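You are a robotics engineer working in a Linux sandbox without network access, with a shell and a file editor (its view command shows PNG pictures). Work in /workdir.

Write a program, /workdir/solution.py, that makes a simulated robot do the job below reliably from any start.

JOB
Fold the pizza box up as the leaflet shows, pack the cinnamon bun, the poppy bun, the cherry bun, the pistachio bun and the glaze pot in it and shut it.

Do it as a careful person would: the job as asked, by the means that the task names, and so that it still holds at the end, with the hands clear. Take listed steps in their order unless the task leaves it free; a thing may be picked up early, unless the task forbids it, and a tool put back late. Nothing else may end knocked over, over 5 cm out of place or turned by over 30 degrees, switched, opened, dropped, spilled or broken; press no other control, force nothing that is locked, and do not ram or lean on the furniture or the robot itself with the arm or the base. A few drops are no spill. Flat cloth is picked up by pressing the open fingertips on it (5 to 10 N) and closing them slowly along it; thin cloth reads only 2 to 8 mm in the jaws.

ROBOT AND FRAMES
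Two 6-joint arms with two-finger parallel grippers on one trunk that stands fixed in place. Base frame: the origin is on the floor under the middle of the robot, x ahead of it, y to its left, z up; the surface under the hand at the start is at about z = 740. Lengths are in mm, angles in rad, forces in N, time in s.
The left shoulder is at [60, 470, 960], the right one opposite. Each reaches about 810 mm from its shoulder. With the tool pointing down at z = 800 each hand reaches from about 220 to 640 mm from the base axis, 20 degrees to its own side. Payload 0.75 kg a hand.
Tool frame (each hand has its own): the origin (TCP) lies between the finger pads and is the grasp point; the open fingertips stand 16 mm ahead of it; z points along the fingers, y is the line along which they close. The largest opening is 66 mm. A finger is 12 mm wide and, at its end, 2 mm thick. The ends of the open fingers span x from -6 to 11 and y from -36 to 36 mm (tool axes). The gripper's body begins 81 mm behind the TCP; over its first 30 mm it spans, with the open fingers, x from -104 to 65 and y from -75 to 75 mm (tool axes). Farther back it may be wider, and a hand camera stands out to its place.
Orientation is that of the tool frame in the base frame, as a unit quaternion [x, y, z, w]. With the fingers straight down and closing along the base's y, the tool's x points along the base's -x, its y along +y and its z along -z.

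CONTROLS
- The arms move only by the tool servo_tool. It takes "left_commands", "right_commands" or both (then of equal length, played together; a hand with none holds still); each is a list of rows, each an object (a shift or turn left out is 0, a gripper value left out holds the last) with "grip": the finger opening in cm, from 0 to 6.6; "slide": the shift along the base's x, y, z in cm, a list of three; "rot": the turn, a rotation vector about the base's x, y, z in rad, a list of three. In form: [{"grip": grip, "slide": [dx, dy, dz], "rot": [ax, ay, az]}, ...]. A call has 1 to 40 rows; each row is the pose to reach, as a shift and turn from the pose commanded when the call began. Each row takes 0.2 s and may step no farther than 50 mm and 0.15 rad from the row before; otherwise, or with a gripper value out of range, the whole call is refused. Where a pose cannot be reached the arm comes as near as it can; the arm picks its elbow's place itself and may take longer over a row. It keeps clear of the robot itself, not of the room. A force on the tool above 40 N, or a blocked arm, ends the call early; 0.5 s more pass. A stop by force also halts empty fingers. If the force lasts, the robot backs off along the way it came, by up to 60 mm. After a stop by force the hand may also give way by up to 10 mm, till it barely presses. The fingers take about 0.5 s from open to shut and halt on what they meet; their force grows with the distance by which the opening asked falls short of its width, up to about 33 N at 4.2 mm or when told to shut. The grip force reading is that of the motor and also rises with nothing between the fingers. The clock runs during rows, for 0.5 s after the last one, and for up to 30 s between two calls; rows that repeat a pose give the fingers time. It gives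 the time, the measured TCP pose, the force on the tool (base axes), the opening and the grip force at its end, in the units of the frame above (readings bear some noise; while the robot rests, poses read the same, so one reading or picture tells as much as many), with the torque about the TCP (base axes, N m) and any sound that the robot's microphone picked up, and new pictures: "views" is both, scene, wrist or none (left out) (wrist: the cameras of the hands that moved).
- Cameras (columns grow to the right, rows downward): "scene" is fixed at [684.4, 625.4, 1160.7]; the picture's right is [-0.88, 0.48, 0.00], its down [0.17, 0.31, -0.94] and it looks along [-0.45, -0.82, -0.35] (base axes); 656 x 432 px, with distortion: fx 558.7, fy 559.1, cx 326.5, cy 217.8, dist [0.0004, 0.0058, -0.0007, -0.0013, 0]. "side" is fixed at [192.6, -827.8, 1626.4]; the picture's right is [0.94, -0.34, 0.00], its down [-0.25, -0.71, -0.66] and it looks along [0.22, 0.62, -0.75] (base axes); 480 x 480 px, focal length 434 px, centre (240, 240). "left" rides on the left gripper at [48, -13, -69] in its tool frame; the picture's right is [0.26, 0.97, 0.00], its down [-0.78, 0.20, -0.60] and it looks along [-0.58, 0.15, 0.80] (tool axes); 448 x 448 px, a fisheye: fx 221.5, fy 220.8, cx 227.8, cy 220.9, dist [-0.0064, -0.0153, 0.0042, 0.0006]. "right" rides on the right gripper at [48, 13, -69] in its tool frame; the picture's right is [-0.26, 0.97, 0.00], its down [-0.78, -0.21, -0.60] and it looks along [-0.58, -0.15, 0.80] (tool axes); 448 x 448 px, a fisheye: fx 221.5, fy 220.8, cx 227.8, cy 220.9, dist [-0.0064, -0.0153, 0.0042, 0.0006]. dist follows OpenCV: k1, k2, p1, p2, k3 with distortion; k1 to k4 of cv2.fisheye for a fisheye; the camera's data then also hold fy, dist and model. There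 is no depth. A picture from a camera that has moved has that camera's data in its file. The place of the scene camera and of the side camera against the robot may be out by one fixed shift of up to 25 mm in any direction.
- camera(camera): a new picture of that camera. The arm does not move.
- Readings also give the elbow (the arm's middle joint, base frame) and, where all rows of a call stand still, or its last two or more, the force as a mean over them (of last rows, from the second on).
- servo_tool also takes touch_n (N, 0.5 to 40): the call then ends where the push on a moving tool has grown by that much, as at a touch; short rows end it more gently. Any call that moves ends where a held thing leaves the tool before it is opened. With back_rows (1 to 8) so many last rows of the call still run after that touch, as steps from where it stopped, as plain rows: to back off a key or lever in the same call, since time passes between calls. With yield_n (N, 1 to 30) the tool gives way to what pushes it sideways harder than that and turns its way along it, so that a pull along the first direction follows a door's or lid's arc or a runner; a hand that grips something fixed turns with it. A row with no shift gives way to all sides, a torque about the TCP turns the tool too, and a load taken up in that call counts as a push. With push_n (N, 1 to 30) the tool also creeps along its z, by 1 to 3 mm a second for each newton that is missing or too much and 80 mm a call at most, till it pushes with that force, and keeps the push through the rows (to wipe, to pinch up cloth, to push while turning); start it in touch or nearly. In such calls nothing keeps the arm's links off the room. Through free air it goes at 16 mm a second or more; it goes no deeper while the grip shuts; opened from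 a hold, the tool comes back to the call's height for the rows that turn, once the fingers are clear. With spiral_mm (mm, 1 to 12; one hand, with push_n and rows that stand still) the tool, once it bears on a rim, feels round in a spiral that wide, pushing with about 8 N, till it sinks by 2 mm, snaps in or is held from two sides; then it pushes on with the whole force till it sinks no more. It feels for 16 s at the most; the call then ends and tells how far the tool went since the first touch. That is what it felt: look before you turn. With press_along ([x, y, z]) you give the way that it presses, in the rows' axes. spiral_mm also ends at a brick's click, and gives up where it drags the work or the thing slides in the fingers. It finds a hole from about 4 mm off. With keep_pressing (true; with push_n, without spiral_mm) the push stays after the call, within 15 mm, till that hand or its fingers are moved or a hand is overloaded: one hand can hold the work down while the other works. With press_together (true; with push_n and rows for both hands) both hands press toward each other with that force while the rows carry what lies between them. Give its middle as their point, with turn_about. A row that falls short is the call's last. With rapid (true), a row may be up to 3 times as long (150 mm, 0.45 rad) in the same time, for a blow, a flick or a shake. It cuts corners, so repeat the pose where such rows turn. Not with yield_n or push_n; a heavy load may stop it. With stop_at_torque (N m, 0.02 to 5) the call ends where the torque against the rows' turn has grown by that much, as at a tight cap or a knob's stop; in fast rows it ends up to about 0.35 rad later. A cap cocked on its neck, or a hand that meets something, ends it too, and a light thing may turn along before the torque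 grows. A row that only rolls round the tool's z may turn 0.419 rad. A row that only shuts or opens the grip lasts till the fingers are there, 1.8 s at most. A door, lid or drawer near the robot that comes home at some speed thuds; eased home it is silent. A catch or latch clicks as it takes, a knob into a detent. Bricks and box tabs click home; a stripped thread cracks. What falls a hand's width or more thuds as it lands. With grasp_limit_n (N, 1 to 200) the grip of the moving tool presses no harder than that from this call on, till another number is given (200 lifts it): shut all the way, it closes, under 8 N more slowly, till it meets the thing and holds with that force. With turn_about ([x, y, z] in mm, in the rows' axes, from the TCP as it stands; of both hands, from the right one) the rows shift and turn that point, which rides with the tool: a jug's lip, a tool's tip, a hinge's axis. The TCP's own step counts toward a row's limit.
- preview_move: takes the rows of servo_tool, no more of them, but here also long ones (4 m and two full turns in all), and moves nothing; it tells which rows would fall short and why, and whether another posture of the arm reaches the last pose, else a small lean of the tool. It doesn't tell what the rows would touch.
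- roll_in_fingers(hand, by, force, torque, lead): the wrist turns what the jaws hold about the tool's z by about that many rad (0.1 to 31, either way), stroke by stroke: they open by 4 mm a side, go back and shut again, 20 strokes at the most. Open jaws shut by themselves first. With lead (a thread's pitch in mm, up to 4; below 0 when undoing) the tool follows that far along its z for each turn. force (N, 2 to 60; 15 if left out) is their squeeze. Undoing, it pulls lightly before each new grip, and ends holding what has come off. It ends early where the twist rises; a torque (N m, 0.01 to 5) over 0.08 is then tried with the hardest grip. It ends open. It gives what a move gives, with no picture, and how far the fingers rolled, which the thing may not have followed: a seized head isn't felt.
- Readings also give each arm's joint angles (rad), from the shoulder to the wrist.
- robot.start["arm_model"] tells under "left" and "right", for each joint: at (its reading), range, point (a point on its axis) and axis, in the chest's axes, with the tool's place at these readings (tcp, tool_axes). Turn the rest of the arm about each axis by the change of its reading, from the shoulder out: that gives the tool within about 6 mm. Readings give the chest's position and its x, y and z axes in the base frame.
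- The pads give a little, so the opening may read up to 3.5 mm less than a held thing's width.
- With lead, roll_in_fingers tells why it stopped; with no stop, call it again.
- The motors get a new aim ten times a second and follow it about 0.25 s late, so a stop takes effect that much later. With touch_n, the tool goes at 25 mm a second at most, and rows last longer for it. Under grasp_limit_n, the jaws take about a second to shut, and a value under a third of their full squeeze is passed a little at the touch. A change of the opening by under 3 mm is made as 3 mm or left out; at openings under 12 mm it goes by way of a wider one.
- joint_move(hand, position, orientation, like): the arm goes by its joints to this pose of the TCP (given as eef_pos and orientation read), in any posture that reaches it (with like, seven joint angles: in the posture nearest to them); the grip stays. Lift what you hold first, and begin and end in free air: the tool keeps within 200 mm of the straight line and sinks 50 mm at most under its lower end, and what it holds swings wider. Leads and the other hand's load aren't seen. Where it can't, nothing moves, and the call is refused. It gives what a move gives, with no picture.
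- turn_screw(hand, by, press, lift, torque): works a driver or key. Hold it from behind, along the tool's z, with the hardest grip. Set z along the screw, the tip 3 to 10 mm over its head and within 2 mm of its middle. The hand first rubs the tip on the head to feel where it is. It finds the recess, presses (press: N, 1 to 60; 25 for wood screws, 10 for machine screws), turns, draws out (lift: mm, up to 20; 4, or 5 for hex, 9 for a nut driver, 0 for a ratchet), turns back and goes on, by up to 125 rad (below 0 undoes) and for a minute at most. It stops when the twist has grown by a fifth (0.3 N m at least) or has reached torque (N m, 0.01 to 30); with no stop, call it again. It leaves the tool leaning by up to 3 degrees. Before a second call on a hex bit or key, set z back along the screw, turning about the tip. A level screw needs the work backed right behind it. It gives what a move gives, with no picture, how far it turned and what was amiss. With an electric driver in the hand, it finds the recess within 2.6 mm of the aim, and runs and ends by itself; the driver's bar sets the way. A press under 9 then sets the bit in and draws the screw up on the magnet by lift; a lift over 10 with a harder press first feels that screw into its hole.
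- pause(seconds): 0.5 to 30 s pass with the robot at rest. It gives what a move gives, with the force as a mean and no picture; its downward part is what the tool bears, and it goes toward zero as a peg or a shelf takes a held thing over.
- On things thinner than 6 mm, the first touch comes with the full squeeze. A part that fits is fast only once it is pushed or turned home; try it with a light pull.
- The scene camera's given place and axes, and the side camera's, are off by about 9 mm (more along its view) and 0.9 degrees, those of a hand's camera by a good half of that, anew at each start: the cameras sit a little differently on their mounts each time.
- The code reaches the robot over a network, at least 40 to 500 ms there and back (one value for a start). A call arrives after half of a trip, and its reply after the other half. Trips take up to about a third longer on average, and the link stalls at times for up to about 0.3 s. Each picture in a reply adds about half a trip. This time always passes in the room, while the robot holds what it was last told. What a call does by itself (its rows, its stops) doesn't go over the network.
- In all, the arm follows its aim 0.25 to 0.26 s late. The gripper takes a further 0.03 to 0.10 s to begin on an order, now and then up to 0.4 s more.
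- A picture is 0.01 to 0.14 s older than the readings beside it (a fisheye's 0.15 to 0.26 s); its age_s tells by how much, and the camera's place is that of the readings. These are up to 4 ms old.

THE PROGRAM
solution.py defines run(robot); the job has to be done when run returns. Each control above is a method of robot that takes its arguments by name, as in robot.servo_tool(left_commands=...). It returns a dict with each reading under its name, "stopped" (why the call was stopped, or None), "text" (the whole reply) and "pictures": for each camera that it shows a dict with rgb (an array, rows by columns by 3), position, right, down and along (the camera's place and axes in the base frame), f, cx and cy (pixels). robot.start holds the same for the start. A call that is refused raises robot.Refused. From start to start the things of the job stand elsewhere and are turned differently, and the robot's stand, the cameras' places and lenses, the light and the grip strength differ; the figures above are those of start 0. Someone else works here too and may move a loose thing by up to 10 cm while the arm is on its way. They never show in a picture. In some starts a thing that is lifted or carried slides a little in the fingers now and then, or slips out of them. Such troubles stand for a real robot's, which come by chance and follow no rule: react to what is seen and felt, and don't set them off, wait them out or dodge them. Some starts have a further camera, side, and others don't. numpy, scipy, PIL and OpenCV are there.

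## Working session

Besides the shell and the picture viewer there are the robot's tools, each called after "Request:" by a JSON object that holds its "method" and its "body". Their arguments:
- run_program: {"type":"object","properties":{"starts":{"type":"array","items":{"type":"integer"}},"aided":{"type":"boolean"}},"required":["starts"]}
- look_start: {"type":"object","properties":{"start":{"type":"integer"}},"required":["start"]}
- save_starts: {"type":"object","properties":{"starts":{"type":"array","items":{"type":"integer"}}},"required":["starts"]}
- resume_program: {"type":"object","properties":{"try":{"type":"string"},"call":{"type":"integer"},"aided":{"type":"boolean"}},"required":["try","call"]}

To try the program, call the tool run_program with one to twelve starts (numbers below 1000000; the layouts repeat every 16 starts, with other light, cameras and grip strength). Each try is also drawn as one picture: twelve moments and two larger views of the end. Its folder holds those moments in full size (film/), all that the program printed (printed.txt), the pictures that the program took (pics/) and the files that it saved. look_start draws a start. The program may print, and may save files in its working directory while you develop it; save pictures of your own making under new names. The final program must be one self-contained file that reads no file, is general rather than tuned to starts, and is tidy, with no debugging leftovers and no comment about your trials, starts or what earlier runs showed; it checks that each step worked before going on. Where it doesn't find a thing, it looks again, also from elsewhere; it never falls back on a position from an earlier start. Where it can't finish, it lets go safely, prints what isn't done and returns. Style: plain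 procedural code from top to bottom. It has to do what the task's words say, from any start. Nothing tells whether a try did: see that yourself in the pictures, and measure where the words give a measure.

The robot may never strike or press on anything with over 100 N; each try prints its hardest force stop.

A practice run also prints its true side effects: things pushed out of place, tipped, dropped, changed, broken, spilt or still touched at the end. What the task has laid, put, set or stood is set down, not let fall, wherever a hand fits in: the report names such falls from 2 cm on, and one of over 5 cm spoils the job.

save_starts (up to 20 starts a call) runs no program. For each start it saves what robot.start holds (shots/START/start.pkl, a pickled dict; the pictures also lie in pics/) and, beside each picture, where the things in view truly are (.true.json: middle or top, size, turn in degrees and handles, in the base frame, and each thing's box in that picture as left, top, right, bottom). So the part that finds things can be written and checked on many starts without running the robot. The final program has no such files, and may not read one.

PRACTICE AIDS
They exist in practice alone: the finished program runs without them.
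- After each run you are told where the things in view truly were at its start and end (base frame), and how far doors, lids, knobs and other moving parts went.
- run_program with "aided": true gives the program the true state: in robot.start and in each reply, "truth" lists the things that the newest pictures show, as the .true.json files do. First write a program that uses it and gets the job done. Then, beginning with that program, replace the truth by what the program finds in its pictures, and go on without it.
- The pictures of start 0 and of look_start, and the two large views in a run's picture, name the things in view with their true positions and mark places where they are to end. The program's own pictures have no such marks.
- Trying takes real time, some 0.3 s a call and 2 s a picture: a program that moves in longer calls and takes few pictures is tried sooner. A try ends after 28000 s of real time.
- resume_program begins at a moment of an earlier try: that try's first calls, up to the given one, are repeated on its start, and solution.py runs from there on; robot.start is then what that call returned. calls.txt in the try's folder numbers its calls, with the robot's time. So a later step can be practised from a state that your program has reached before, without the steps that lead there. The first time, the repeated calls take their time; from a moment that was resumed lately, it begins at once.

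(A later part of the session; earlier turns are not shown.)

View /workdir/tmp/b.png

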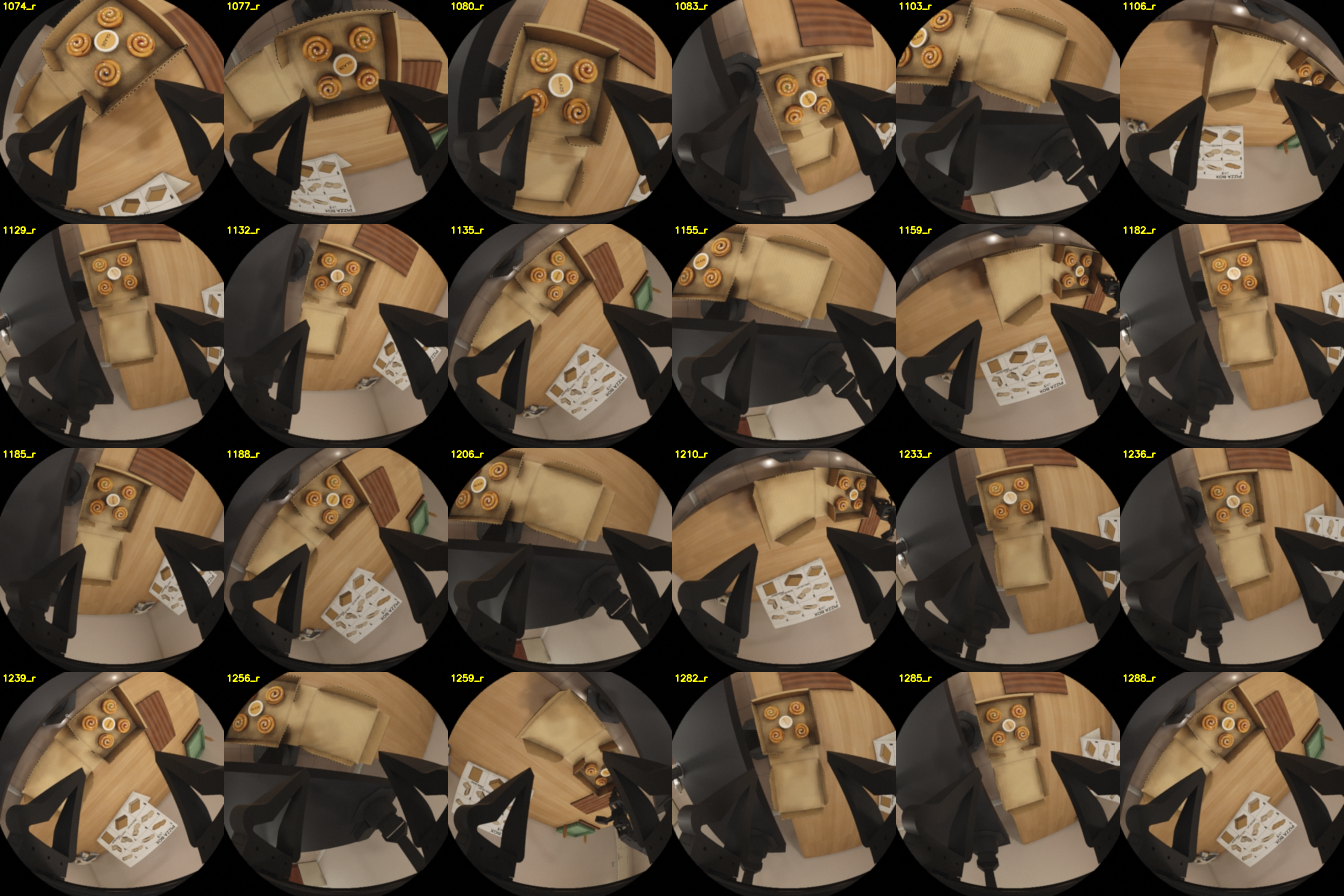

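View /workdir/tmp/a.png

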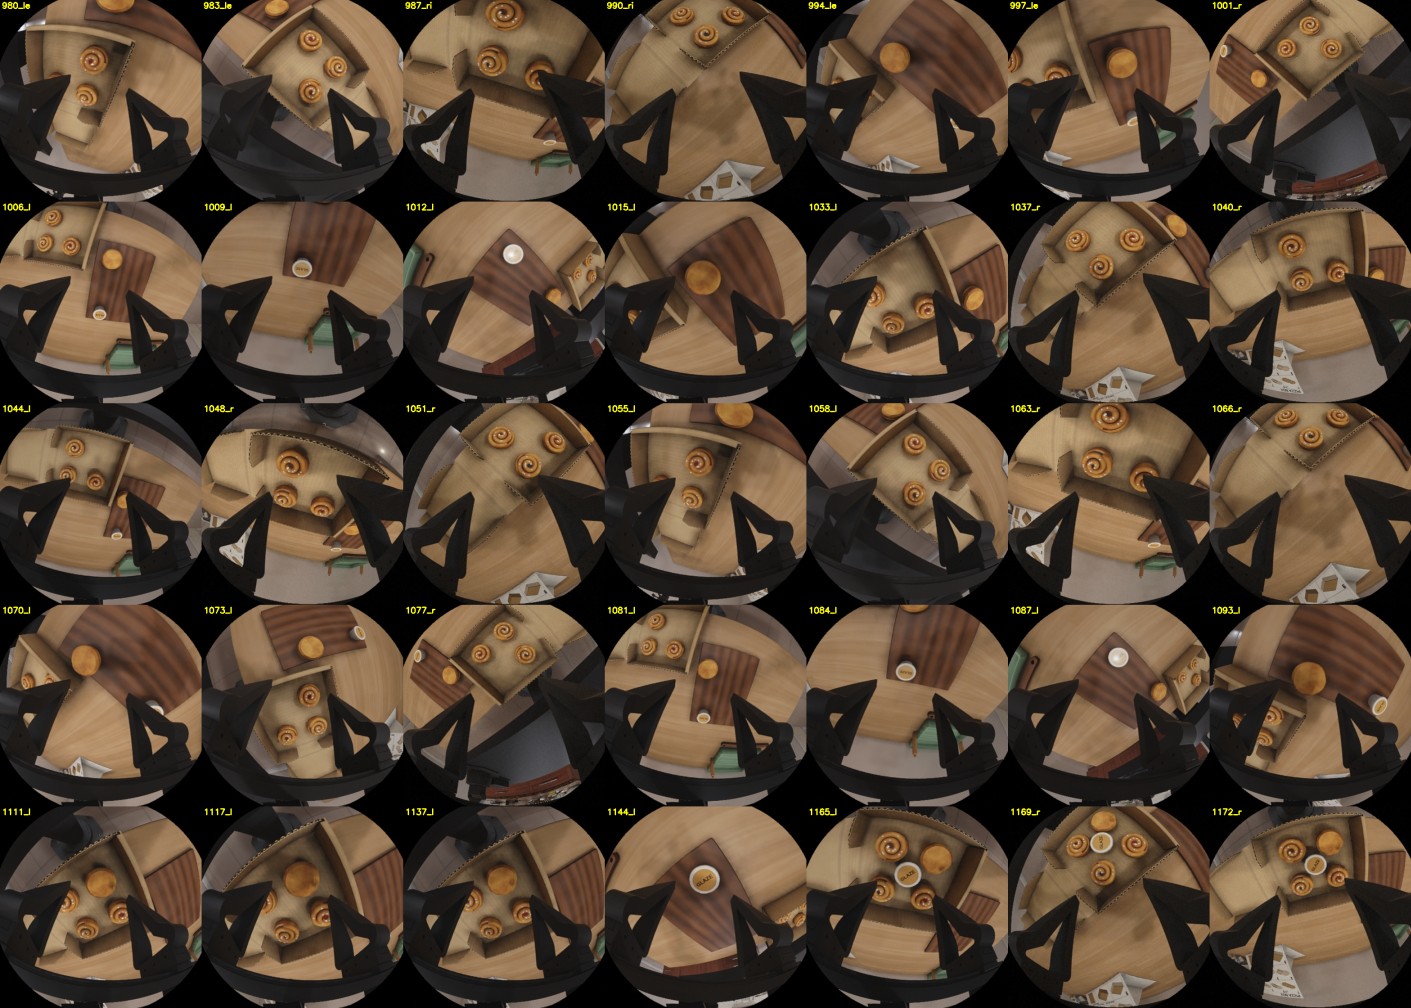

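```bash
cd /workdir && wc -l core.py see.py look.py fold.py pack.py main.py solution.py && cat core.py
```

```text
   330 core.py
   221 see.py
   208 look.py
   479 fold.py
   399 pack.py
    43 main.py
  1658 solution.py
  3338 total
import re
from contextlib import suppress
from itertools import permutations, product
import numpy as np
import cv2
from scipy.ndimage import map_coordinates, gaussian_filter1d
from scipy.optimize import least_squares
from scipy.spatial.transform import Rotation

TABLE = 740.0
UP = np.array([0.0, 0.0, 1.0])
TIP = 16.0
JOINT_LO = np.array([-3.054, -1.815, 0.035, -3.054, -1.832, -3.054])
JOINT_HI = np.array([3.054, 1.221, 3.106, 3.054, 2.199, 3.054])
JOINT_STIFFNESS = np.array([150.0, 260.0, 430.0, 62.0, 100.0, 14.0])
GEAR_LOSS = np.array([0.0, 0.35, 0.35, 0.0, 0.0, 0.0])
SHOULDER = {"left": (60.0, 470.0), "right": (60.0, -470.0)}
ARM = {}
NOW = {}


class Stuck(Exception):
    """The job can't be carried on."""


class Hindered(Exception):
    """A move was stopped, or is beyond the arm."""


def unit(v):
    v = np.asarray(v, float)
    return v / np.linalg.norm(v)


def rot_x(a):
    return np.array([[1, 0, 0], [0, np.cos(a), -np.sin(a)], [0, np.sin(a), np.cos(a)]])


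def rot_y(a):
    return np.array([[np.cos(a), 0, np.sin(a)], [0, 1, 0], [-np.sin(a), 0, np.cos(a)]])


def rot_z(a):
    return np.array([[np.cos(a), -np.sin(a), 0], [np.sin(a), np.cos(a), 0], [0, 0, 1]])


def turn(rotvec):
    return Rotation.from_rotvec(rotvec).as_matrix()


def turn_between(R0, R1):
    return Rotation.from_matrix(R1 @ R0.T).as_rotvec()


def tool_axes(along, closing):
    z = unit(along)
    y = unit(np.asarray(closing, float) - z * (z @ closing))
    return np.column_stack([np.cross(y, z), y, z])


def forward(hand, q, jacobian=False):
    """Fingertip pose of an ideal arm at the joint angles q."""
    s = -1 if hand == "left" else 1
    shoulder = np.array([60.0, -470.0 * s, 960.0])
    R1 = rot_z(s * q[0])
    R2 = R1 @ rot_y(q[1])
    elbow = shoulder + R2 @ [59.7, 0, 300]
    R3 = R2 @ rot_y(q[2])
    wrist = elbow + 300 * R3[:, 2]
    R4 = R3 @ rot_z(s * q[3])
    R = R4 @ rot_y(q[4]) @ rot_z(s * q[5])
    tip = wrist + (199.7 + TIP) * R[:, 2]
    if not jacobian:
        return tip, R
    axes = np.array([s * UP, R1[:, 1], R1[:, 1], s * R3[:, 2], R4[:, 1], s * R[:, 2]])
    return np.cross(axes, tip - np.array([shoulder, shoulder, elbow, wrist, wrist, wrist])).T


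def inverse(hand, tip, R):
    """Joint angles of an ideal arm for a fingertip pose, or None beyond its reach."""
    s = -1 if hand == "left" else 1
    w = tip - (199.7 + TIP) * R[:, 2] - [60.0, -470.0 * s, 960.0]
    upper, fore, kink = np.hypot(59.7, 300), 300.0, np.arctan2(59.7, 300)
    c = (w @ w - upper ** 2 - fore ** 2) / (2 * upper * fore)
    if abs(c) > 1:
        return None
    bend, heading = np.arccos(c), np.arctan2(w[1], w[0])
    q2 = np.arctan2(np.hypot(w[0], w[1]), w[2]) - np.arctan2(fore * np.sin(bend), upper + fore * c) - kink
    M = (rot_z(heading) @ rot_y(q2 + bend + kink)).T @ R
    return np.array([s * heading, q2, bend + kink, s * np.arctan2(M[1, 2], M[0, 2]),
                     np.arccos(np.clip(M[2, 2], -1, 1)), s * np.arctan2(M[2, 1], -M[2, 0])])


def true_pose(hand, q=None, cal=None):
    """Calibrated fingertip pose. cal: joint offsets (6), shift of the arm (3), camera shift (3) and turn (3)."""
    cal = ARM[hand]["cal"] if cal is None else cal
    tip, R = forward(hand, (ARM[hand]["q"] if q is None else q) + cal[:6])
    return tip + cal[6:9], R


def joints_for(hand, tip, R):
    cal = ARM[hand]["cal"]
    q = inverse(hand, np.asarray(tip, float) - cal[6:9], R)
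    return None if q is None else q - cal[:6]


def joint_lag(hand, q, side):
    """Reading minus command that friction leaves; side is +1 for a joint that was rising, -1 for a falling one."""
    radius, lever = 306 * np.sin(q[1] + 0.196) + 300 * np.sin(q[1] + q[2]), -forward(hand, q, True)[2]
    rising = np.array([-2.7, 0.0254 * radius - 7.1, -2.7, 0.04 * lever[3] - 2.7, -3.5, -4.3])
    falling = np.array([2.7, 0.087 * radius + 3.9, 0.029 * lever[2] + 4.9, 0.05 * lever[3] + 1, 4.0, 2.2])
    return (rising * (1 + side) + falling * (1 - side)) / 2000


def take(reply):
    NOW["reply"] = reply
    NOW["clicks"] += sum(line.count("click") for line in reply["text"].split("\n") if line.startswith("heard"))
    for hand, arm in ARM.items():
        arm["q"] = np.array(reply[hand + "_joint angles"], float)[[0, 1, 3, 4, 5, 6]]
        arm["width"] = reply[hand + "_grip_width"]
    return reply


def in_rows(poses):
    """Puts poses in between wherever a step from one to the next is too long for a row."""
    rows = {hand: [] for hand in poses}
    for i in range(len(next(iter(poses.values())))):
        ends = {hand: (poses[hand][i - 1] if i else ARM[hand]["sent"], poses[hand][i]) for hand in poses}
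        parts = 1 + int(max(max(np.linalg.norm(b[0] - a[0]) / 48, np.linalg.norm(turn_between(a[1], b[1])) / 0.145) for a, b in ends.values()))
        for hand, (a, b) in ends.items():
            rows[hand] += [(a[0] + (b[0] - a[0]) * u, turn(turn_between(a[1], b[1]) * u) @ a[1], b[2]) for u in np.arange(1, parts + 1) / parts]
    return rows


def send(commands, carrying=False, **options):
    """Plays equally long lists of (joint command, opening) for one or both hands.
    Card that yields in the jaws reads as a lost hold, which counts only while something is carried."""
    rows = {hand: [forward(hand, q) + (grip,) for q, grip in steps] for hand, steps in commands.items()}
    rows = {hand: [(tip - TIP * R[:, 2], R, grip) for tip, R, grip in poses] for hand, poses in rows.items()}
    while all(rows.values()):
        rows, call, done = in_rows(rows), dict(options), 40
        for hand, poses in rows.items():
            p0, R0 = ARM[hand]["sent"]
            call[hand + "_commands"] = [{"slide": ((p - p0) / 10).tolist(), "rot": turn_between(R0, R).tolist(), "grip": grip / 10}
                                        for p, R, grip in poses[:40]]
            ARM[hand]["sent"] = poses[:40][-1][:2]
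        reply = take(NOW["robot"].servo_tool(**call))
        short = [hand for hand in ARM if reply["stopped"] or hand + " hand out of reach" in reply["text"]]
        for hand in short:
            ARM[hand]["sent"] = np.array(reply[hand + "_eef_pos"], float), Rotation.from_quat(reply[hand + "_orientation"]).as_matrix()
            ARM[hand]["unsure"] = True
        yielded = re.search(r"stopped in row (\d+).*held thing left", reply["text"])
        if yielded and not carrying:
            note("~")
            done = min(int(yielded.group(1)), len(next(iter(rows.values()))) - 1)
        elif short:
            note("SHORT %s" % [l[:130] for l in reply["text"].split("\n") if "out of reach" in l or "stopped" in l])
            for hand in short:
                ARM[hand]["aim"], ARM[hand]["trim"] = true_pose(hand), np.zeros(6)
            raise Hindered
        rows = {hand: poses[done:] for hand, poses in rows.items()}


def step(tip, R, grip=None, force=None):
    return np.asarray(tip, float), R, grip, force


def follow(paths, **options):
    """Moves the hands along lists of steps, one a row, making up for joint friction and adding the forces asked.
    The fingers answer sooner than the arm, so they get their orders a row later."""
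    count = max(len(path) + (path[-1][2] not in (None, path[-2][2] if len(path) > 1 else ARM[hand]["grip"])) for hand, path in paths.items())
    commands = {}
    for hand, path in paths.items():
        arm = ARM[hand]
        before = joints_for(hand, *arm["aim"])
        before = arm["q"] if before is None else before
        commands[hand] = []
        for tip, R, grip, force in path + path[-1:] * (count - len(path)):
            q = joints_for(hand, tip, R)
            if q is None:
                note("NOREACH")
                raise Hindered
            arm["side"] = np.clip(arm["side"] + (q - before) / 0.0015, -1, 1)
            arm["trim"] = arm["trim"] * np.exp(-np.abs(q - before) / 0.03)
            command = q - joint_lag(hand, q, arm["side"]) + arm["trim"]
            if force is not None:
                command = command + forward(hand, q, True).T @ force / 1000 / JOINT_STIFFNESS * (1 - GEAR_LOSS * arm["side"])
            commands[hand].append((command, arm["grip"]))
            arm["grip"] = arm["grip"] if grip is None else float(np.clip(grip, 0, 66))
            before = q
        arm["aim"] = path[-1][:2]
    send(commands, **options)


def line(start, end, speed=120, grip=None, force=None):
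    """Steps from one pose to another at about that many mm a second."""
    (p0, R0), (p1, R1) = start[:2], end[:2]
    p1, spin = np.asarray(p1, float), turn_between(R0, R1)
    count = int(np.ceil(max(np.linalg.norm(p1 - p0) / (0.2 * speed), np.linalg.norm(spin) / min(0.125, speed / 600), 0.5)))
    return [step(p0 + (p1 - p0) * u, turn(spin * u) @ R0, grip, force) for u in np.arange(1, count + 1) / count]


def move(hand, tip, R=None, speed=120, grip=None, force=None, hold=0, **options):
    aim = ARM[hand]["aim"]
    path = line(aim, (tip, aim[1] if R is None else R), speed, grip, force)
    follow({hand: path + path[-1:] * hold}, **options)


def wait(seconds):
    return take(NOW["robot"].pause(seconds=seconds))


def settle(hand, tolerance=1.2, tries=3):
    """In free air, trims the joint commands till the fingertips are at their aim."""
    arm = ARM[hand]
    for _ in range(tries):
        if np.linalg.norm(true_pose(hand)[0] - arm["aim"][0]) < tolerance:
            return
        miss = joints_for(hand, *arm["aim"]) - arm["q"]
        off = np.abs(miss) > 0.0012
        onward = off & (miss * arm["side"] > 0)
        arm["trim"] = np.where(onward, arm["trim"] + np.clip(miss, -0.02, 0.02), np.where(off, 0, arm["trim"]))
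        arm["side"] = np.where(off, np.sign(miss), arm["side"])
        follow({hand: [step(*arm["aim"])] * 2})


def jump(hand, tip, R):
    """Goes by the joints to a pose in free air; the commanded pose is known exactly afterwards."""
    arm = ARM[hand]
    q = joints_for(hand, tip, R)
    arm["side"], arm["trim"] = np.sign(q - arm["q"]), np.zeros(6)
    command = q - joint_lag(hand, q, arm["side"])
    p, Rc = forward(hand, command)
    p = p - TIP * Rc[:, 2]
    try:
        take(NOW["robot"].joint_move(hand=hand, position=p.tolist(), orientation=Rotation.from_matrix(Rc).as_quat().tolist(),
                                     like=np.insert(command, 2, 0).tolist()))
    except NOW["robot"].Refused:
        note("REFUSED")
        return
    arm["sent"], arm["aim"], arm["unsure"] = (p, Rc), (np.asarray(tip, float), R), False


def begin(robot):
    NOW.update(robot=robot, clicks=0)
    for hand in ("left", "right"):
        ARM[hand] = {"cal": np.zeros(15), "side": np.zeros(6), "trim": np.zeros(6), "grip": 66.0, "unsure": True}
    take(robot.start)
    for hand, arm in ARM.items():
        arm["aim"] = true_pose(hand)
        arm["sent"] = (arm["aim"][0] - TIP * arm["aim"][1][:, 2], arm["aim"][1])
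        picture, R = robot.start["pictures"][hand], Rotation.from_quat(robot.start[hand + "_orientation"]).as_matrix()
        axes = Rotation.from_matrix(np.column_stack([picture[key] for key in ("right", "down", "along")])).as_matrix()
        arm["mount"] = R.T @ axes, R.T @ np.subtract(picture["position"], robot.start[hand + "_eef_pos"]) - TIP * UP


# Balls that cover a hand, in tool axes from its fingertips, with their radii.
HAND_BALLS = np.array([(0, 34, -26, 25), (0, -34, -26, 25), (0, 30, -92, 51), (0, -30, -92, 51), (-82, 0, -135, 37), (56, 0, -96, 13), (0, 0, -171, 44)], float)


def hand_points(width):
    """Points all over the outside of a hand, in tool axes from its fingertips."""
    fingers = [(x, s * (width / 2 + y), -d) for d in range(0, 81, 5) for s in (1, -1)
               for x in np.linspace(-1.5 - 0.49 * d, 8.5 + 0.2 * d, 3) for y in (0, 2 + 0.364 * d)]
    rail = [(x, y, -89) for x in (-20, 20) for y in range(-77, 78, 7)]
    camera = [(x, y, -84) for x in range(40, 65, 6) for y in (-30, 0, 30)]
    back = [(x, y, -110) for x in range(-106, -40, 6) for y in (-25, 25)]
    return np.array(fingers + rail + camera + back, float)


def body_gap(tip, R):
    """How far a hand keeps from the robot's bench and from the feet of its arms."""
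    x, y, z = (tip + HAND_BALLS[:, :3] @ R.T).T
    beside, above = np.array([x - 180, np.hypot(x - 60, np.abs(y) - 470) - 112]), np.array([z - 842, z - 905])
    return (np.where(np.minimum(beside, above) > 0, np.hypot(beside, above), np.maximum(beside, above)) - HAND_BALLS[:, 3]).min()


def leeway(hand, path):
    """How well a path can be followed: the least distance from a joint's end in rad, below zero if it can't."""
    least, before = 1.0, None
    for tip, R in (s[:2] for s in path):
        q = joints_for(hand, tip, R)
        if q is None or (before is not None and np.abs(q - before).max() > 2.0):
            return -1.0
        least = min(least, (q - JOINT_LO).min() - 0.06, (JOINT_HI - q).min() - 0.06, q[4] - 0.25, (q[2] - 0.35) / 2, body_gap(tip, R) / 100)
        before = q
    return least


def travel(hand, tip, R, grip=None, height=TABLE + 130, carrying=False):
    """Up, across at a safe height and down to a pose in free air. On the way across all joints turn evenly."""
    (here, R_here), there = ARM[hand]["aim"][:2], np.asarray(tip, float)
    up, over = np.r_[here[:2], max(height, here[2])], np.r_[there[:2], max(height, there[2])]
    first, last = (next((q for q in (joints_for(hand, high + (low - high) * u, axes) for u in (0, 0.3, 0.6, 1)) if q is not None), None)
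                   for high, low, axes in ((up, here, R_here), (over, there, R)))
    if first is None or last is None:
        raise Hindered
    (up, _), (over, _) = true_pose(hand, first), true_pose(hand, last)
    pace = 0.5 if carrying else 1
    count = int(max(np.linalg.norm(over - up) / 40, np.abs(last - first).max() / 0.13) / pace) + 1
    across = []
    for u in np.arange(1, count + 1) / count:
        point, axes = true_pose(hand, first + (last - first) * u)
        raised = np.r_[point[:2], max(point[2], up[2] + (over[2] - up[2]) * u)]
        across.append(step(point if joints_for(hand, raised, axes) is None else raised, axes, grip))
    rise = line((here, R_here), (up, R_here), 150 * pace)
    if ARM[hand]["unsure"]:
        follow({hand: rise}, carrying=carrying)
        jump(hand, up, R_here)
        rise = []
    follow({hand: rise + across + line((over, R), (there, R), 150 * pace, grip)}, carrying=carrying)


def draw_back(hand):
    """A hand that is down at its work opens a little and backs out, along its fingers or else by the shoulder."""
    arm = ARM[hand]
    tip, R = arm["aim"] = true_pose(hand)
    for end in ((tip - 50 * R[:, 2], R), true_pose(hand, arm["q"] - [0, 0.12, 0, 0, 0, 0])) if tip[2] < TABLE + 200 else ():
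        with suppress(Hindered):
            return follow({hand: [step(*arm["aim"], arm["width"] + 12)] * 4 + line(arm["aim"], end, 50)})


def attempt(work, *details):
    """Does a piece of work and tells whether it ran to its end; if not, the hands draw back."""
    with suppress(Hindered):
        work(*details)
        return True
    for hand in ("right", "left"):
        draw_back(hand)
    return False
```

```bash
cd /workdir && cat pack.py main.py
```

```text
BUN, POT = 27.0, 21.5
GOODS = {"cinnamon bun": BUN, "poppy bun": BUN, "cherry bun": BUN, "pistachio bun": BUN, "glaze pot": POT}
SLOTS = dict(zip(GOODS, ((41, 42), (-41, 42), (-41, -40), (41, -40), (0, 1))))
# A filling's hue: the logarithms of its red and its blue over its green, less those of the dough.
FILLINGS = {"cinnamon bun": (0.15, 0.26), "poppy bun": (-0.25, 0.64), "cherry bun": (0.4, 0.34), "pistachio bun": (-0.31, -0.06)}
THINGS = {}
SPOKES = np.array([(np.cos(a), np.sin(a), 0) for a in np.arange(32) * np.pi / 16])


def round_rates(view, feet, radius, slack):
    """How well a picture shows a bun, or the pot, standing at each of these places, from -1 to 1. A bun is yellower than
    all around it; the pot's lid is a white ring round a label that is yellow, or white where it glares."""
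    green, blue = view["logs"][..., 1], np.where(view["free"] > 0, view["logs"][..., 2], np.nan)

    def ring(image, height, size):
        at = pixels(view, feet[:, None] + height * UP + np.asarray(size)[..., None] * SPOKES)
        return cv2.remap(np.float32(image), np.float32(at), None, cv2.INTER_LINEAR, borderValue=np.nan)

    def rate(contrast):
        return np.nansum(np.tanh(contrast), axis=1) / np.maximum(np.isfinite(contrast).sum(1), 18)
    if radius == POT:
        label, white, around = ([ring(image, 29, size) for image in (blue, green - blue)] for size in (14.5 - slack / 2, 19.0, 22.5 + slack))
        yellow = np.minimum(white[0] - label[0] - 0.15, label[1] - white[1])
        glaring = np.minimum(label[0] - around[0] - 0.2, 0.4 - np.maximum(label[1], white[1]))
        return rate(np.minimum(np.maximum(yellow, glaring), white[0] - around[0]) / 0.25)
    sight = feet + 12 * UP - eye(view)[1]
    outline = np.hypot(BUN, 15 * (sight / sight[:, 2:]) @ SPOKES.T)
    return rate((ring(green - blue, 12, outline - slack) - ring(green - blue, 12, outline + slack)) / 0.25)


def spot_round(views, radius, centre, span, heights, most=1):
    """The likeliest places of such a thing within span of a point, standing at one of these heights, each with its rating."""
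    def grid(middle, reach, stride, levels):
        steps = np.arange(-reach, reach + 1e-6, stride)
        return np.stack(np.meshgrid(middle[0] + steps, middle[1] + steps, levels), -1).reshape(-1, 3)

    def rates(feet, slack):
        return np.mean([round_rates(view, feet, radius, slack) for view in views], 0)
    feet, found = grid(centre, span, 3, [np.mean(heights[:2])]), []
    rough = rates(feet, 4.5)
    for _ in range(most):
        near = grid(feet[rough.argmax()], 5, 0.5, heights)
        rough[np.linalg.norm(feet - feet[rough.argmax()], axis=1) < 1.5 * radius] = -1
        fine = rates(near, 2.5)
        weights = np.exp((fine - fine.max()) / 0.02) * (near[:, 2] == near[fine.argmax(), 2])
        found.append((fine.max(), weights @ near / weights.sum()))
    return found


def filling(view, foot):
    """The hue of a bun's middle against that of its dough."""
    def colours(sizes):
        at = pixels(view, foot + np.concatenate([size * SPOKES + (28 - size ** 2 / 50) * UP for size in sizes]))
        return np.stack([sample(channel, at) for channel in np.moveaxis(view["logs"], -1, 0)], -1)
    middle = colours(np.arange(1, 7.1))
    red, green, blue = np.median(middle[middle[:, 0].argsort()[:24]], 0) - np.median(colours(np.arange(8, 21, 2)), 0)
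    return np.array([red - green, blue - green])


def name_goods(names, seen):
    """Shares these names out among the things seen, each a place and a hue, so that they fit best all together."""
    def misfit(order):
        return sum(np.sum((hue - FILLINGS.get(name, 0)) ** 2) for name, (_, hue) in zip(order, seen))
    for name in names:
        THINGS.pop(name, None)
    THINGS.update({name: foot for name, (foot, _) in zip(min(permutations(names, len(seen)), key=misfit), seen)})


def in_box(point, margin=0.0):
    return np.abs((point - BOX["at"]) @ rot_z(BOX["yaw"]))[:2].max() < 90 - margin


def find_goods(near):
    """Looks for the goods whose places aren't known, first near a point, then all over the table, and closely at each,
    from other sides every time."""
    def taken(foot):
        return any(np.linalg.norm((foot - other)[:2]) < GOODS[name] + 12 for name, other in THINGS.items())
    missing = {radius: [name for name in GOODS if GOODS[name] == radius and name not in THINGS] for radius in (BUN, POT)}
    seen = {BUN: [], POT: []}
    for spin, target in enumerate([near, BOX["at"]] + [np.array([x, y, TABLE]) for y in (130, 300, -30, -330) for x in (370, 520)]):
        hand = use_hand("left" if target[1] > 0 else "right")
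        wide = take_views(hand, target, [np.zeros(3)], 280)
        for radius in (BUN, POT):
            for rate, foot in spot_round(wide, radius, target, 180, [TABLE + 6], 5) if wide else []:
                if rate < 0.3 or len(seen[radius]) == len(missing[radius]) or taken(foot):
                    continue
                hand = use_hand("left" if foot[1] > 0 else "right")
                away = rot_z(spin) @ np.r_[unit(foot[:2] - SHOULDER[hand]), 0]
                views = take_views(hand, foot, [0.1 * away + side * np.cross(away, UP) for side in (0.42, -0.42)], 180)
                if views:
                    rate, foot = spot_round(views, radius, foot, 9, TABLE + np.array([CARD, 15, 27] if in_box(foot) else [0, 10, 21]))[0]
                    note("{%.2f" % rate)
                    if rate > 0.5 and not taken(foot):
                        seen[radius].append((foot, np.mean([filling(view, foot) for view in views], 0)))
                        name_goods(missing[radius], seen[radius])
                        note("}", ("thing", foot))
        if len(THINGS) == len(GOODS):
            return
    raise Stuck("not to be found: " + ", ".join(name for name in GOODS if name not in THINGS))


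def confirm(hand, name, foot):
    """Tells whether the hand's camera shows the thing about there. If so its place is noted, otherwise forgotten."""
    rate, THINGS[name] = spot_round([photograph(hand)], GOODS[name], foot, 6, [foot[2]])[0]
    note("(%.2f %.1f,%.1f)" % (rate, *(THINGS[name] - foot)[:2]), ("thing", THINGS[name]))
    if rate < 0.4:
        del THINGS[name]
    return name in THINGS


def clearance(points, names):
    """How far points keep from the box's walls, its lid's flaps and these goods."""
    x, y, z = ((points - BOX["at"]) @ rot_z(BOX["yaw"])).T
    walls = np.maximum(np.abs(np.maximum(np.abs(x) - 91.5, np.abs(y - 1) - 92)) - 2, z - 56)
    front = np.max([np.abs(x) - 93, np.abs(y + 93) - 5, z - 57], axis=0)
    lid = np.max([np.abs(x) - 90, 156 - y, y - 336, z - 47], axis=0)
    goods = []
    for name in names:
        aside, up = np.linalg.norm(points[:, :2] - THINGS[name][:2], axis=1) - GOODS[name], points[:, 2] - THINGS[name][2] - 29
        goods.append(np.max([aside, up, 0.7 * (aside + up + 7 * (GOODS[name] == BUN))], axis=0))
    return np.min([walls, front, lid] + goods)


def round_grasp(name, foot, heading, lean):
    """The pose in which the pads meet a round thing a little over its middle."""
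    R = tool_axes(-UP, (np.cos(heading), np.sin(heading), 0)) @ rot_y(lean)
    return foot + (16 if GOODS[name] == BUN else 20) * UP + R @ [-3.5, 0, 8], R


def rate_grasps(name, foot, width):
    """For each hand and lean, how well the best heading suits a thing that stands there, and that heading."""
    body, rated = hand_points(width), {}
    for lean in (0.0, -0.15, 0.15, -0.3, 0.3, -0.42, 0.42):
        headings = BOX["yaw"] + np.radians(np.arange(0, 360, 15))
        poses = [round_grasp(name, foot, heading, lean) for heading in headings]
        room = [min(clearance(tip + body @ R.T, set(THINGS) - {name}) + 2, 8) / 80 for tip, R in poses]
        for hand in ARM:
            rates = [min(free, leeway(hand, [(tip, R), (tip + 75 * UP, R)])) for free, (tip, R) in zip(room, poses)]
            rates = [rate - 0.003 * abs(joints_for(hand, *pose)[5]) if rate > -1 else rate for rate, pose in zip(rates, poses)]
            rated[hand, lean] = max(zip(rates, headings))
    return rated


def best_carry(pick, place):
    """The rating, hand, lean and two headings of the best way from one rated place to another."""
    return max((min(pick[key][0], place[key][0]) - 0.02 * abs(key[1]),) + key + (pick[key][1], place[key][1]) for key in pick)


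def next_carry(name, goal, spots):
    """Where to set a thing down next and how: at its goal, or else at a spot from which the other hand can take it there."""
    pick, place = rate_grasps(name, THINGS[name], OPEN), rate_grasps(name, goal, 2 * GOODS[name] + 5)
    ways = [(best_carry(pick, place)[0] + 0.02, tuple(goal), best_carry(pick, place))]
    for spot in spots if ways[0][0] < 0.04 else []:
        if all(np.linalg.norm((foot - spot)[:2]) > GOODS[other] + GOODS[name] + 10 for other, foot in THINGS.items()):
            there = rate_grasps(name, spot, OPEN)
            ways.append((min(best_carry(pick, there)[0], best_carry(there, place)[0]), tuple(spot), best_carry(pick, there)))
    rate, spot, way = max(ways)
    note("[%s %s %.3f l%.2f]" % (name[:3], way[1][0], rate, way[2]))
    if rate < -0.06:
        raise Stuck("the %s can't be reached" % name)
    return (np.array(spot),) + way[1:]


def lower(hand, tip, heights):
    for height in heights:
        move(hand, tip + height * UP, speed=50, carrying=True)
        settle(hand, 1.5, 2)


def set_down(hand, name, foot, heading, lean):
    """Takes what the hand holds over the walls to a place, lets it go there and looks whether it stands."""
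    tip, R = round_grasp(name, foot, heading, lean)
    over = tip + (TABLE + 70 - foot[2]) * UP
    travel(hand, over, R, None, over[2] + 30 * abs(lean), True)
    settle(hand)
    lower(hand, tip, (28, 8))
    move(hand, tip - 0.5 * UP, speed=20)
    follow({hand: [step(*ARM[hand]["aim"], 2 * GOODS[name] + 7)] * 4})
    move(hand, over, speed=90)
    move(hand, over, grip=OPEN)
    confirm(hand, name, foot)


def carry(name, foot, hand, lean, pick_heading, place_heading):
    """Takes a thing gently to a new place, or back if the way is barred. Afterwards it is among THINGS only if it is seen to stand."""
    tip, R = round_grasp(name, THINGS[name], pick_heading, lean)
    travel(use_hand(hand), tip + 45 * UP, R, OPEN, TABLE + 95)
    settle(hand)
    if not confirm(hand, name, THINGS[name]):
        return
    stand, soft = THINGS.pop(name), GOODS[name] == BUN
    tip = round_grasp(name, stand, pick_heading, lean)[0]
    lower(hand, tip, (20, 0))
    follow({hand: [step(tip, R, 43 if soft else 0)] * 9}, grasp_limit_n=200 if soft else 8)
    note("w%.1f g%.1f" % (ARM[hand]["width"], NOW["reply"][hand + "_gripper_force"]))
    if not 34 < ARM[hand]["width"] < 50:
        raise Hindered
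    try:
        set_down(hand, name, foot, place_heading, lean)
    except Hindered:
        if "held thing left" in NOW["reply"]["text"] or not 34 < ARM[hand]["width"] < 48:
            raise
        set_down(hand, name, stand, pick_heading, lean)


def review_box():
    """Looks into the box; goods that aren't where they are thought to be are forgotten."""
    views = take_views(use_hand("right"), on_box(0, 0), (box_way(0.3, -0.1), box_way(-0.3, -0.1)), 230)
    note("", ("look", "floor"))
    if not views or not track(views, {}):
        look_at("front wall", {})
    for name in [name for name in THINGS if views]:
        rate, THINGS[name] = spot_round(views, GOODS[name], THINGS[name], 6, [THINGS[name][2]])[0]
        note("<%.2f>" % rate, ("thing", THINGS[name]))
        if rate < 0.25:
            del THINGS[name]


def pack():
    """Sets the goods down in the box in their order, each in its slot, till all are seen there."""
    def all_in():
        return all(name in settled and name in THINGS and in_box(THINGS[name], GOODS[name] - 4) and THINGS[name][2] < TABLE + 8 for name in GOODS)
    near, settled, spots = on_box(0, -250), set(), []
    for _ in range(30):
        if len(THINGS) < len(GOODS):
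            find_goods(near)
        if all_in():
            review_box()
            if all_in():
                return
            continue
        name = next(name for name in GOODS if name not in settled or np.linalg.norm(THINGS[name] - on_box(*SLOTS[name], CARD)) > 8)
        spots += [] if in_box(THINGS[name]) else [THINGS[name]]
        note("\n")
        way = next_carry(name, on_box(*SLOTS[name], CARD), spots + [on_box(x, -40, CARD) for x in (41, -41, 0)])
        settled.discard(name)
        if attempt(carry, name, *way) and name in THINGS:
            settled.add(name)
        else:
            near = np.r_[ARM[way[1]]["aim"][0][:2], TABLE]
            THINGS.clear()
            review_box()
    raise Stuck("the box could not be packed")


def lid_point(back, lid, s, d):
    """The point s mm along the lid and d mm off its inner face, at these angles of the back wall and the lid."""
    total = back + lid
    return on_box(0, 96.5 + 53.2 * np.cos(back) + s * np.cos(total) - d * np.sin(total),
                  1.5 + 53.2 * np.sin(back) + s * np.sin(total) + d * np.cos(total))


def shoehorn(share, out=0.0):
    """The jaws round the front wall lean outward, so that the back of the inner finger guides the lid's flap in."""
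    width = 11 + 5.5 * share
    return -0.55 * share, 1.8 + 0.52 * out, 44 - 3 * share + 0.85 * out, -width / 2, width


def front_hold():
    return flap_hold("front wall", [(0, -3.4, 100, 0), (0, -3.4, 37, 0), shoehorn(1), shoehorn(1, 50)], "left")


def lid_lift():
    """The steps by which the right hand, holding a wing, swings lid and back wall up, and their leeway."""
    def plan(side):
        inward, path = ANGLE["right wing" if side > 0 else "left wing"] - np.pi / 2, []
        for back in np.radians(np.arange(0, 73, 4)):
            tilt = 0.28 * back
            across = box_way(side * np.cos(inward), -np.sin(inward) * np.sin(back), np.sin(inward) * np.cos(back))
            along = box_way(0, np.sin(tilt), -np.cos(tilt))
            R = tool_axes(along - across * (along @ across), across)
            R = R if R[:, 0] @ box_way(0, 1) > 0 else R @ rot_z(np.pi)
            path.append(step(lid_point(back, 0, 115, 32) + box_way(side * (87 - 32 * np.sin(inward)), 0) + R @ [-3.5, 0, 8], R, 0))
        return path, leeway("right", path)
    return max((plan(side) for side in (1, -1)), key=lambda rated: rated[1])


def crease_back_wall():
    """Takes a wing lightly, so that it can turn between the fingers, and swings the lid up; it keeps a slope afterwards."""
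    path = lid_lift()[0]
    come_down(path[0], 30, 35)
    follow({"right": path[:1] * 7 + path}, grasp_limit_n=8)
    note('lift', 'lid')
    wait(5)
    follow({"right": path[::-1][:10]})
    move("right", ARM["right"]["aim"][0], grip=25, hold=3)
    move("right", ARM["right"]["aim"][0] + 75 * UP)
    ANGLE["back wall"] = 0.37


def lid_push(total, gap=0.0, press=0.0):
    """The closed fingers stand against the outside of the lid; back wall and lid make that angle together.
    While the lid is steep they push low on it, or the box would tip."""
    degrees = np.degrees(total)
    tilt = np.radians(np.interp(degrees, (30, 100, 180), (45, 38, 15)))
    R = tool_axes(box_way(0, -np.sin(tilt), -np.cos(tilt)), box_way(1, 0))
    R = R if R[:, 0] @ box_way(0, -1) > 0 else R @ rot_z(np.pi)
    back, way = min(total, np.pi / 2), max(total, np.pi / 2 - tilt + 0.19)
    inset = np.interp(degrees, (85, 112, 150, 180), (20, 85, 85, 60))
    point = lid_point(back, total - back, 183.7, -1.5 - gap) - inset * box_way(0, np.cos(way), np.sin(way))
    corner = np.interp(total + tilt, np.radians((170, 190)), (8.5, -1.5))
    return step(point - corner * R[:, 0], R, 0, -press * UP)


def lid_ease():
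    return min(front_hold()[1], lid_lift()[1], leeway("right", [lid_push(total, 10) for total in np.linspace(0.3, np.pi, 8)]))


def push_lid(stages):
    """Pushes the lid on from stage to stage, in degrees, and tells whether it went; if not, it is let back to the first."""
    for low, high in zip(stages, stages[1:]):
        follow({"right": [lid_push(total) for total in np.radians(np.linspace(low, high, 5)[1:])]})
        lag = np.linalg.norm(true_pose("right")[0] - ARM["right"]["aim"][0])
        note("L%.0f" % lag, 'lid' if high in (154, 172) or lag > 13 else None)
        if lag > 13:
            follow({"right": [lid_push(total) for total in np.radians(np.linspace(high, stages[0], 10))]})
            note("back", 'lid')
            return False
    return True


def guide_flap_in(hold):
    """Lets the lid's flap slide down the left hand's finger, which is set differently if the flap catches on it."""
    for share, out in ((1, 0), (1.15, 3), (1.1, -3)):
        left_through(hold, [shoehorn(share, out)] * 2)
        if push_lid((142, 148, 154, 166, 172)):
            return True
    return False


def swing_lid():
    """The left hand holds the front wall and then guides the flap in, while the right one pushes the lid over from behind."""
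    hold, gripping = front_hold()[0], (0, -3.4, 37, 0)
    use_hand("left")
    left_to(hold, (0, -3.4, 75, 0), gripping, 30)
    left_through(hold, [gripping + (0,)] * 5 + [gripping + (0, 5)] * 2, grasp_limit_n=200)
    if not 5 < ARM["left"]["width"] < 14:
        raise Hindered
    if ANGLE["back wall"] < 0.2:
        crease_back_wall()
        look_at("lid", {"back wall": (0, 60), "lid": (-9, 20)}, True)
    start = ANGLE["back wall"] + ANGLE["lid"]
    if start < 0.2:
        raise Hindered
    tip, R = lid_push(start, 10)[:2]
    behind = tip + box_way(0, 45, 0)
    travel("right", behind, R, 0, behind[2] + 90)
    move("right", tip, speed=60)
    follow({"right": [lid_push(total) for total in np.linspace(start, np.radians(118), 34)]})
    note('118', 'lid')
    left_through(hold, [gripping] * 2 + [gripping + (11,)] * 3 + [shoehorn(share) for share in np.linspace(0, 1, 8)] + [shoehorn(1)] * 2)
    if not (push_lid(range(118, 143, 6)) and guide_flap_in(hold)):
        follow({"right": [lid_push(total) for total in np.linspace(np.radians(125), 0.9, 15)]})
        raise Hindered
    follow({"right": [lid_push(np.radians(172), press=5)] * 3})
    left_through(hold, [shoehorn(1, out) for out in (0.1, 5, 10, 20, 35, 50)])
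    note('out', 'lid')


def shut_lid():
    if ANGLE["lid"] < np.radians(66):
        swing_lid()
    else:
        come_down(lid_push(np.radians(172)), 0, 70)
    follow({"right": [lid_push(total, press=5) for total in np.radians(np.linspace(172, 180, 6))] + [lid_push(np.pi, press=10)] * 3})
    note('press', 'lid')
    wait(6)
    move("right", ARM["right"]["aim"][0] + 30 * UP, speed=30)
    note('off', 'lid')
    move("right", ARM["right"]["aim"][0] + 100 * UP, speed=80)


def goods_in_sight():
    """Tells, from high over the front wall, whether the lid leaves the goods to be seen."""
    views = take_views(use_hand("right"), on_box(0, 0), [box_way(0, 0.15)], 350)
    rates = [spot_round(views, GOODS[name], foot, 30, [foot[2]])[0][0] for name, foot in THINGS.items() if views]
    note("sight %s" % np.round(100 * np.array(rates)))
    return sum(rate > 0.45 for rate in rates) > 1


def close_box():
    needs = [("clear", x, -125) for x in (-90, 0, 90)]
    look_at("front wall", {})
    for _ in range(4):
        if ANGLE["back wall"] < 0.2:
            make_room("front wall", needs, 5, lid_ease, -15)
        attempt(shut_lid)
        ANGLE.update({"back wall": 0.75, "lid": 0.35})  # as high as the lid may have sprung back
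        if goods_in_sight():
            look_at("floor", {"back wall": (0, 75), "lid": (-6, 60)})
            continue
        ANGLE.update({name: np.pi / 2 for name in PANELS if name != "floor"})
        note("", ("look", "floor"))
        views = take_views("right", on_box(0, -40, 50), (box_way(0.7, -0.3), box_way(-0.7, -0.3)))
        if views and track(views, {"lid": (66, 93)}) and ANGLE["back wall"] + ANGLE["lid"] > np.radians(172):
            return
    raise Stuck("the lid does not stay shut")


def raise_sides():
    for name in ("right side", "left side"):
        raise_flap(name, 80, 52, 11)


def turn_ears_in():
    for name in ("right front ear", "left front ear", "left back ear", "right back ear"):
        turn_ear_in(name)


def roll_front():
    raise_flap("wall top", 52, 15, 6, 37)
    checkpoint("roll")
    lock_front()


def raise_lid_flaps():
    raise_flap("flap", 78, 52, 11)
    for name in ("right wing", "left wing"):
        raise_flap(name, 84.4, 56, 11)
    raise_flap("flap", 76, 52, 11)
    make_room("front wall", [("clear", x, -118) for x in (-90, 0, 90)], 5, lid_ease, 1000, 0.3)


def run(robot):
    steps = [("finding the blank", find_box), ("raising the sides", raise_sides), ("turning the ears in", turn_ears_in),
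             ("rolling the front wall over", roll_front), ("folding the lid's wings and flap", raise_lid_flaps),
             ("packing the buns and the pot", pack), ("shutting the box", close_box)]
    begin(robot)
    draw_blank()
    try:
        while steps:
            steps[0][1]()
            steps.pop(0)
            checkpoint(steps[0][1].__name__ if steps else "end")
    except (Stuck, robot.Refused, ValueError) as reason:
        print("Stopped: %s. Not done: %s." % (reason, ", ".join(words for words, _ in steps)))
        for hand in ("right", "left"):
            draw_back(hand)
    for hand in ARM:
        park(hand)
```

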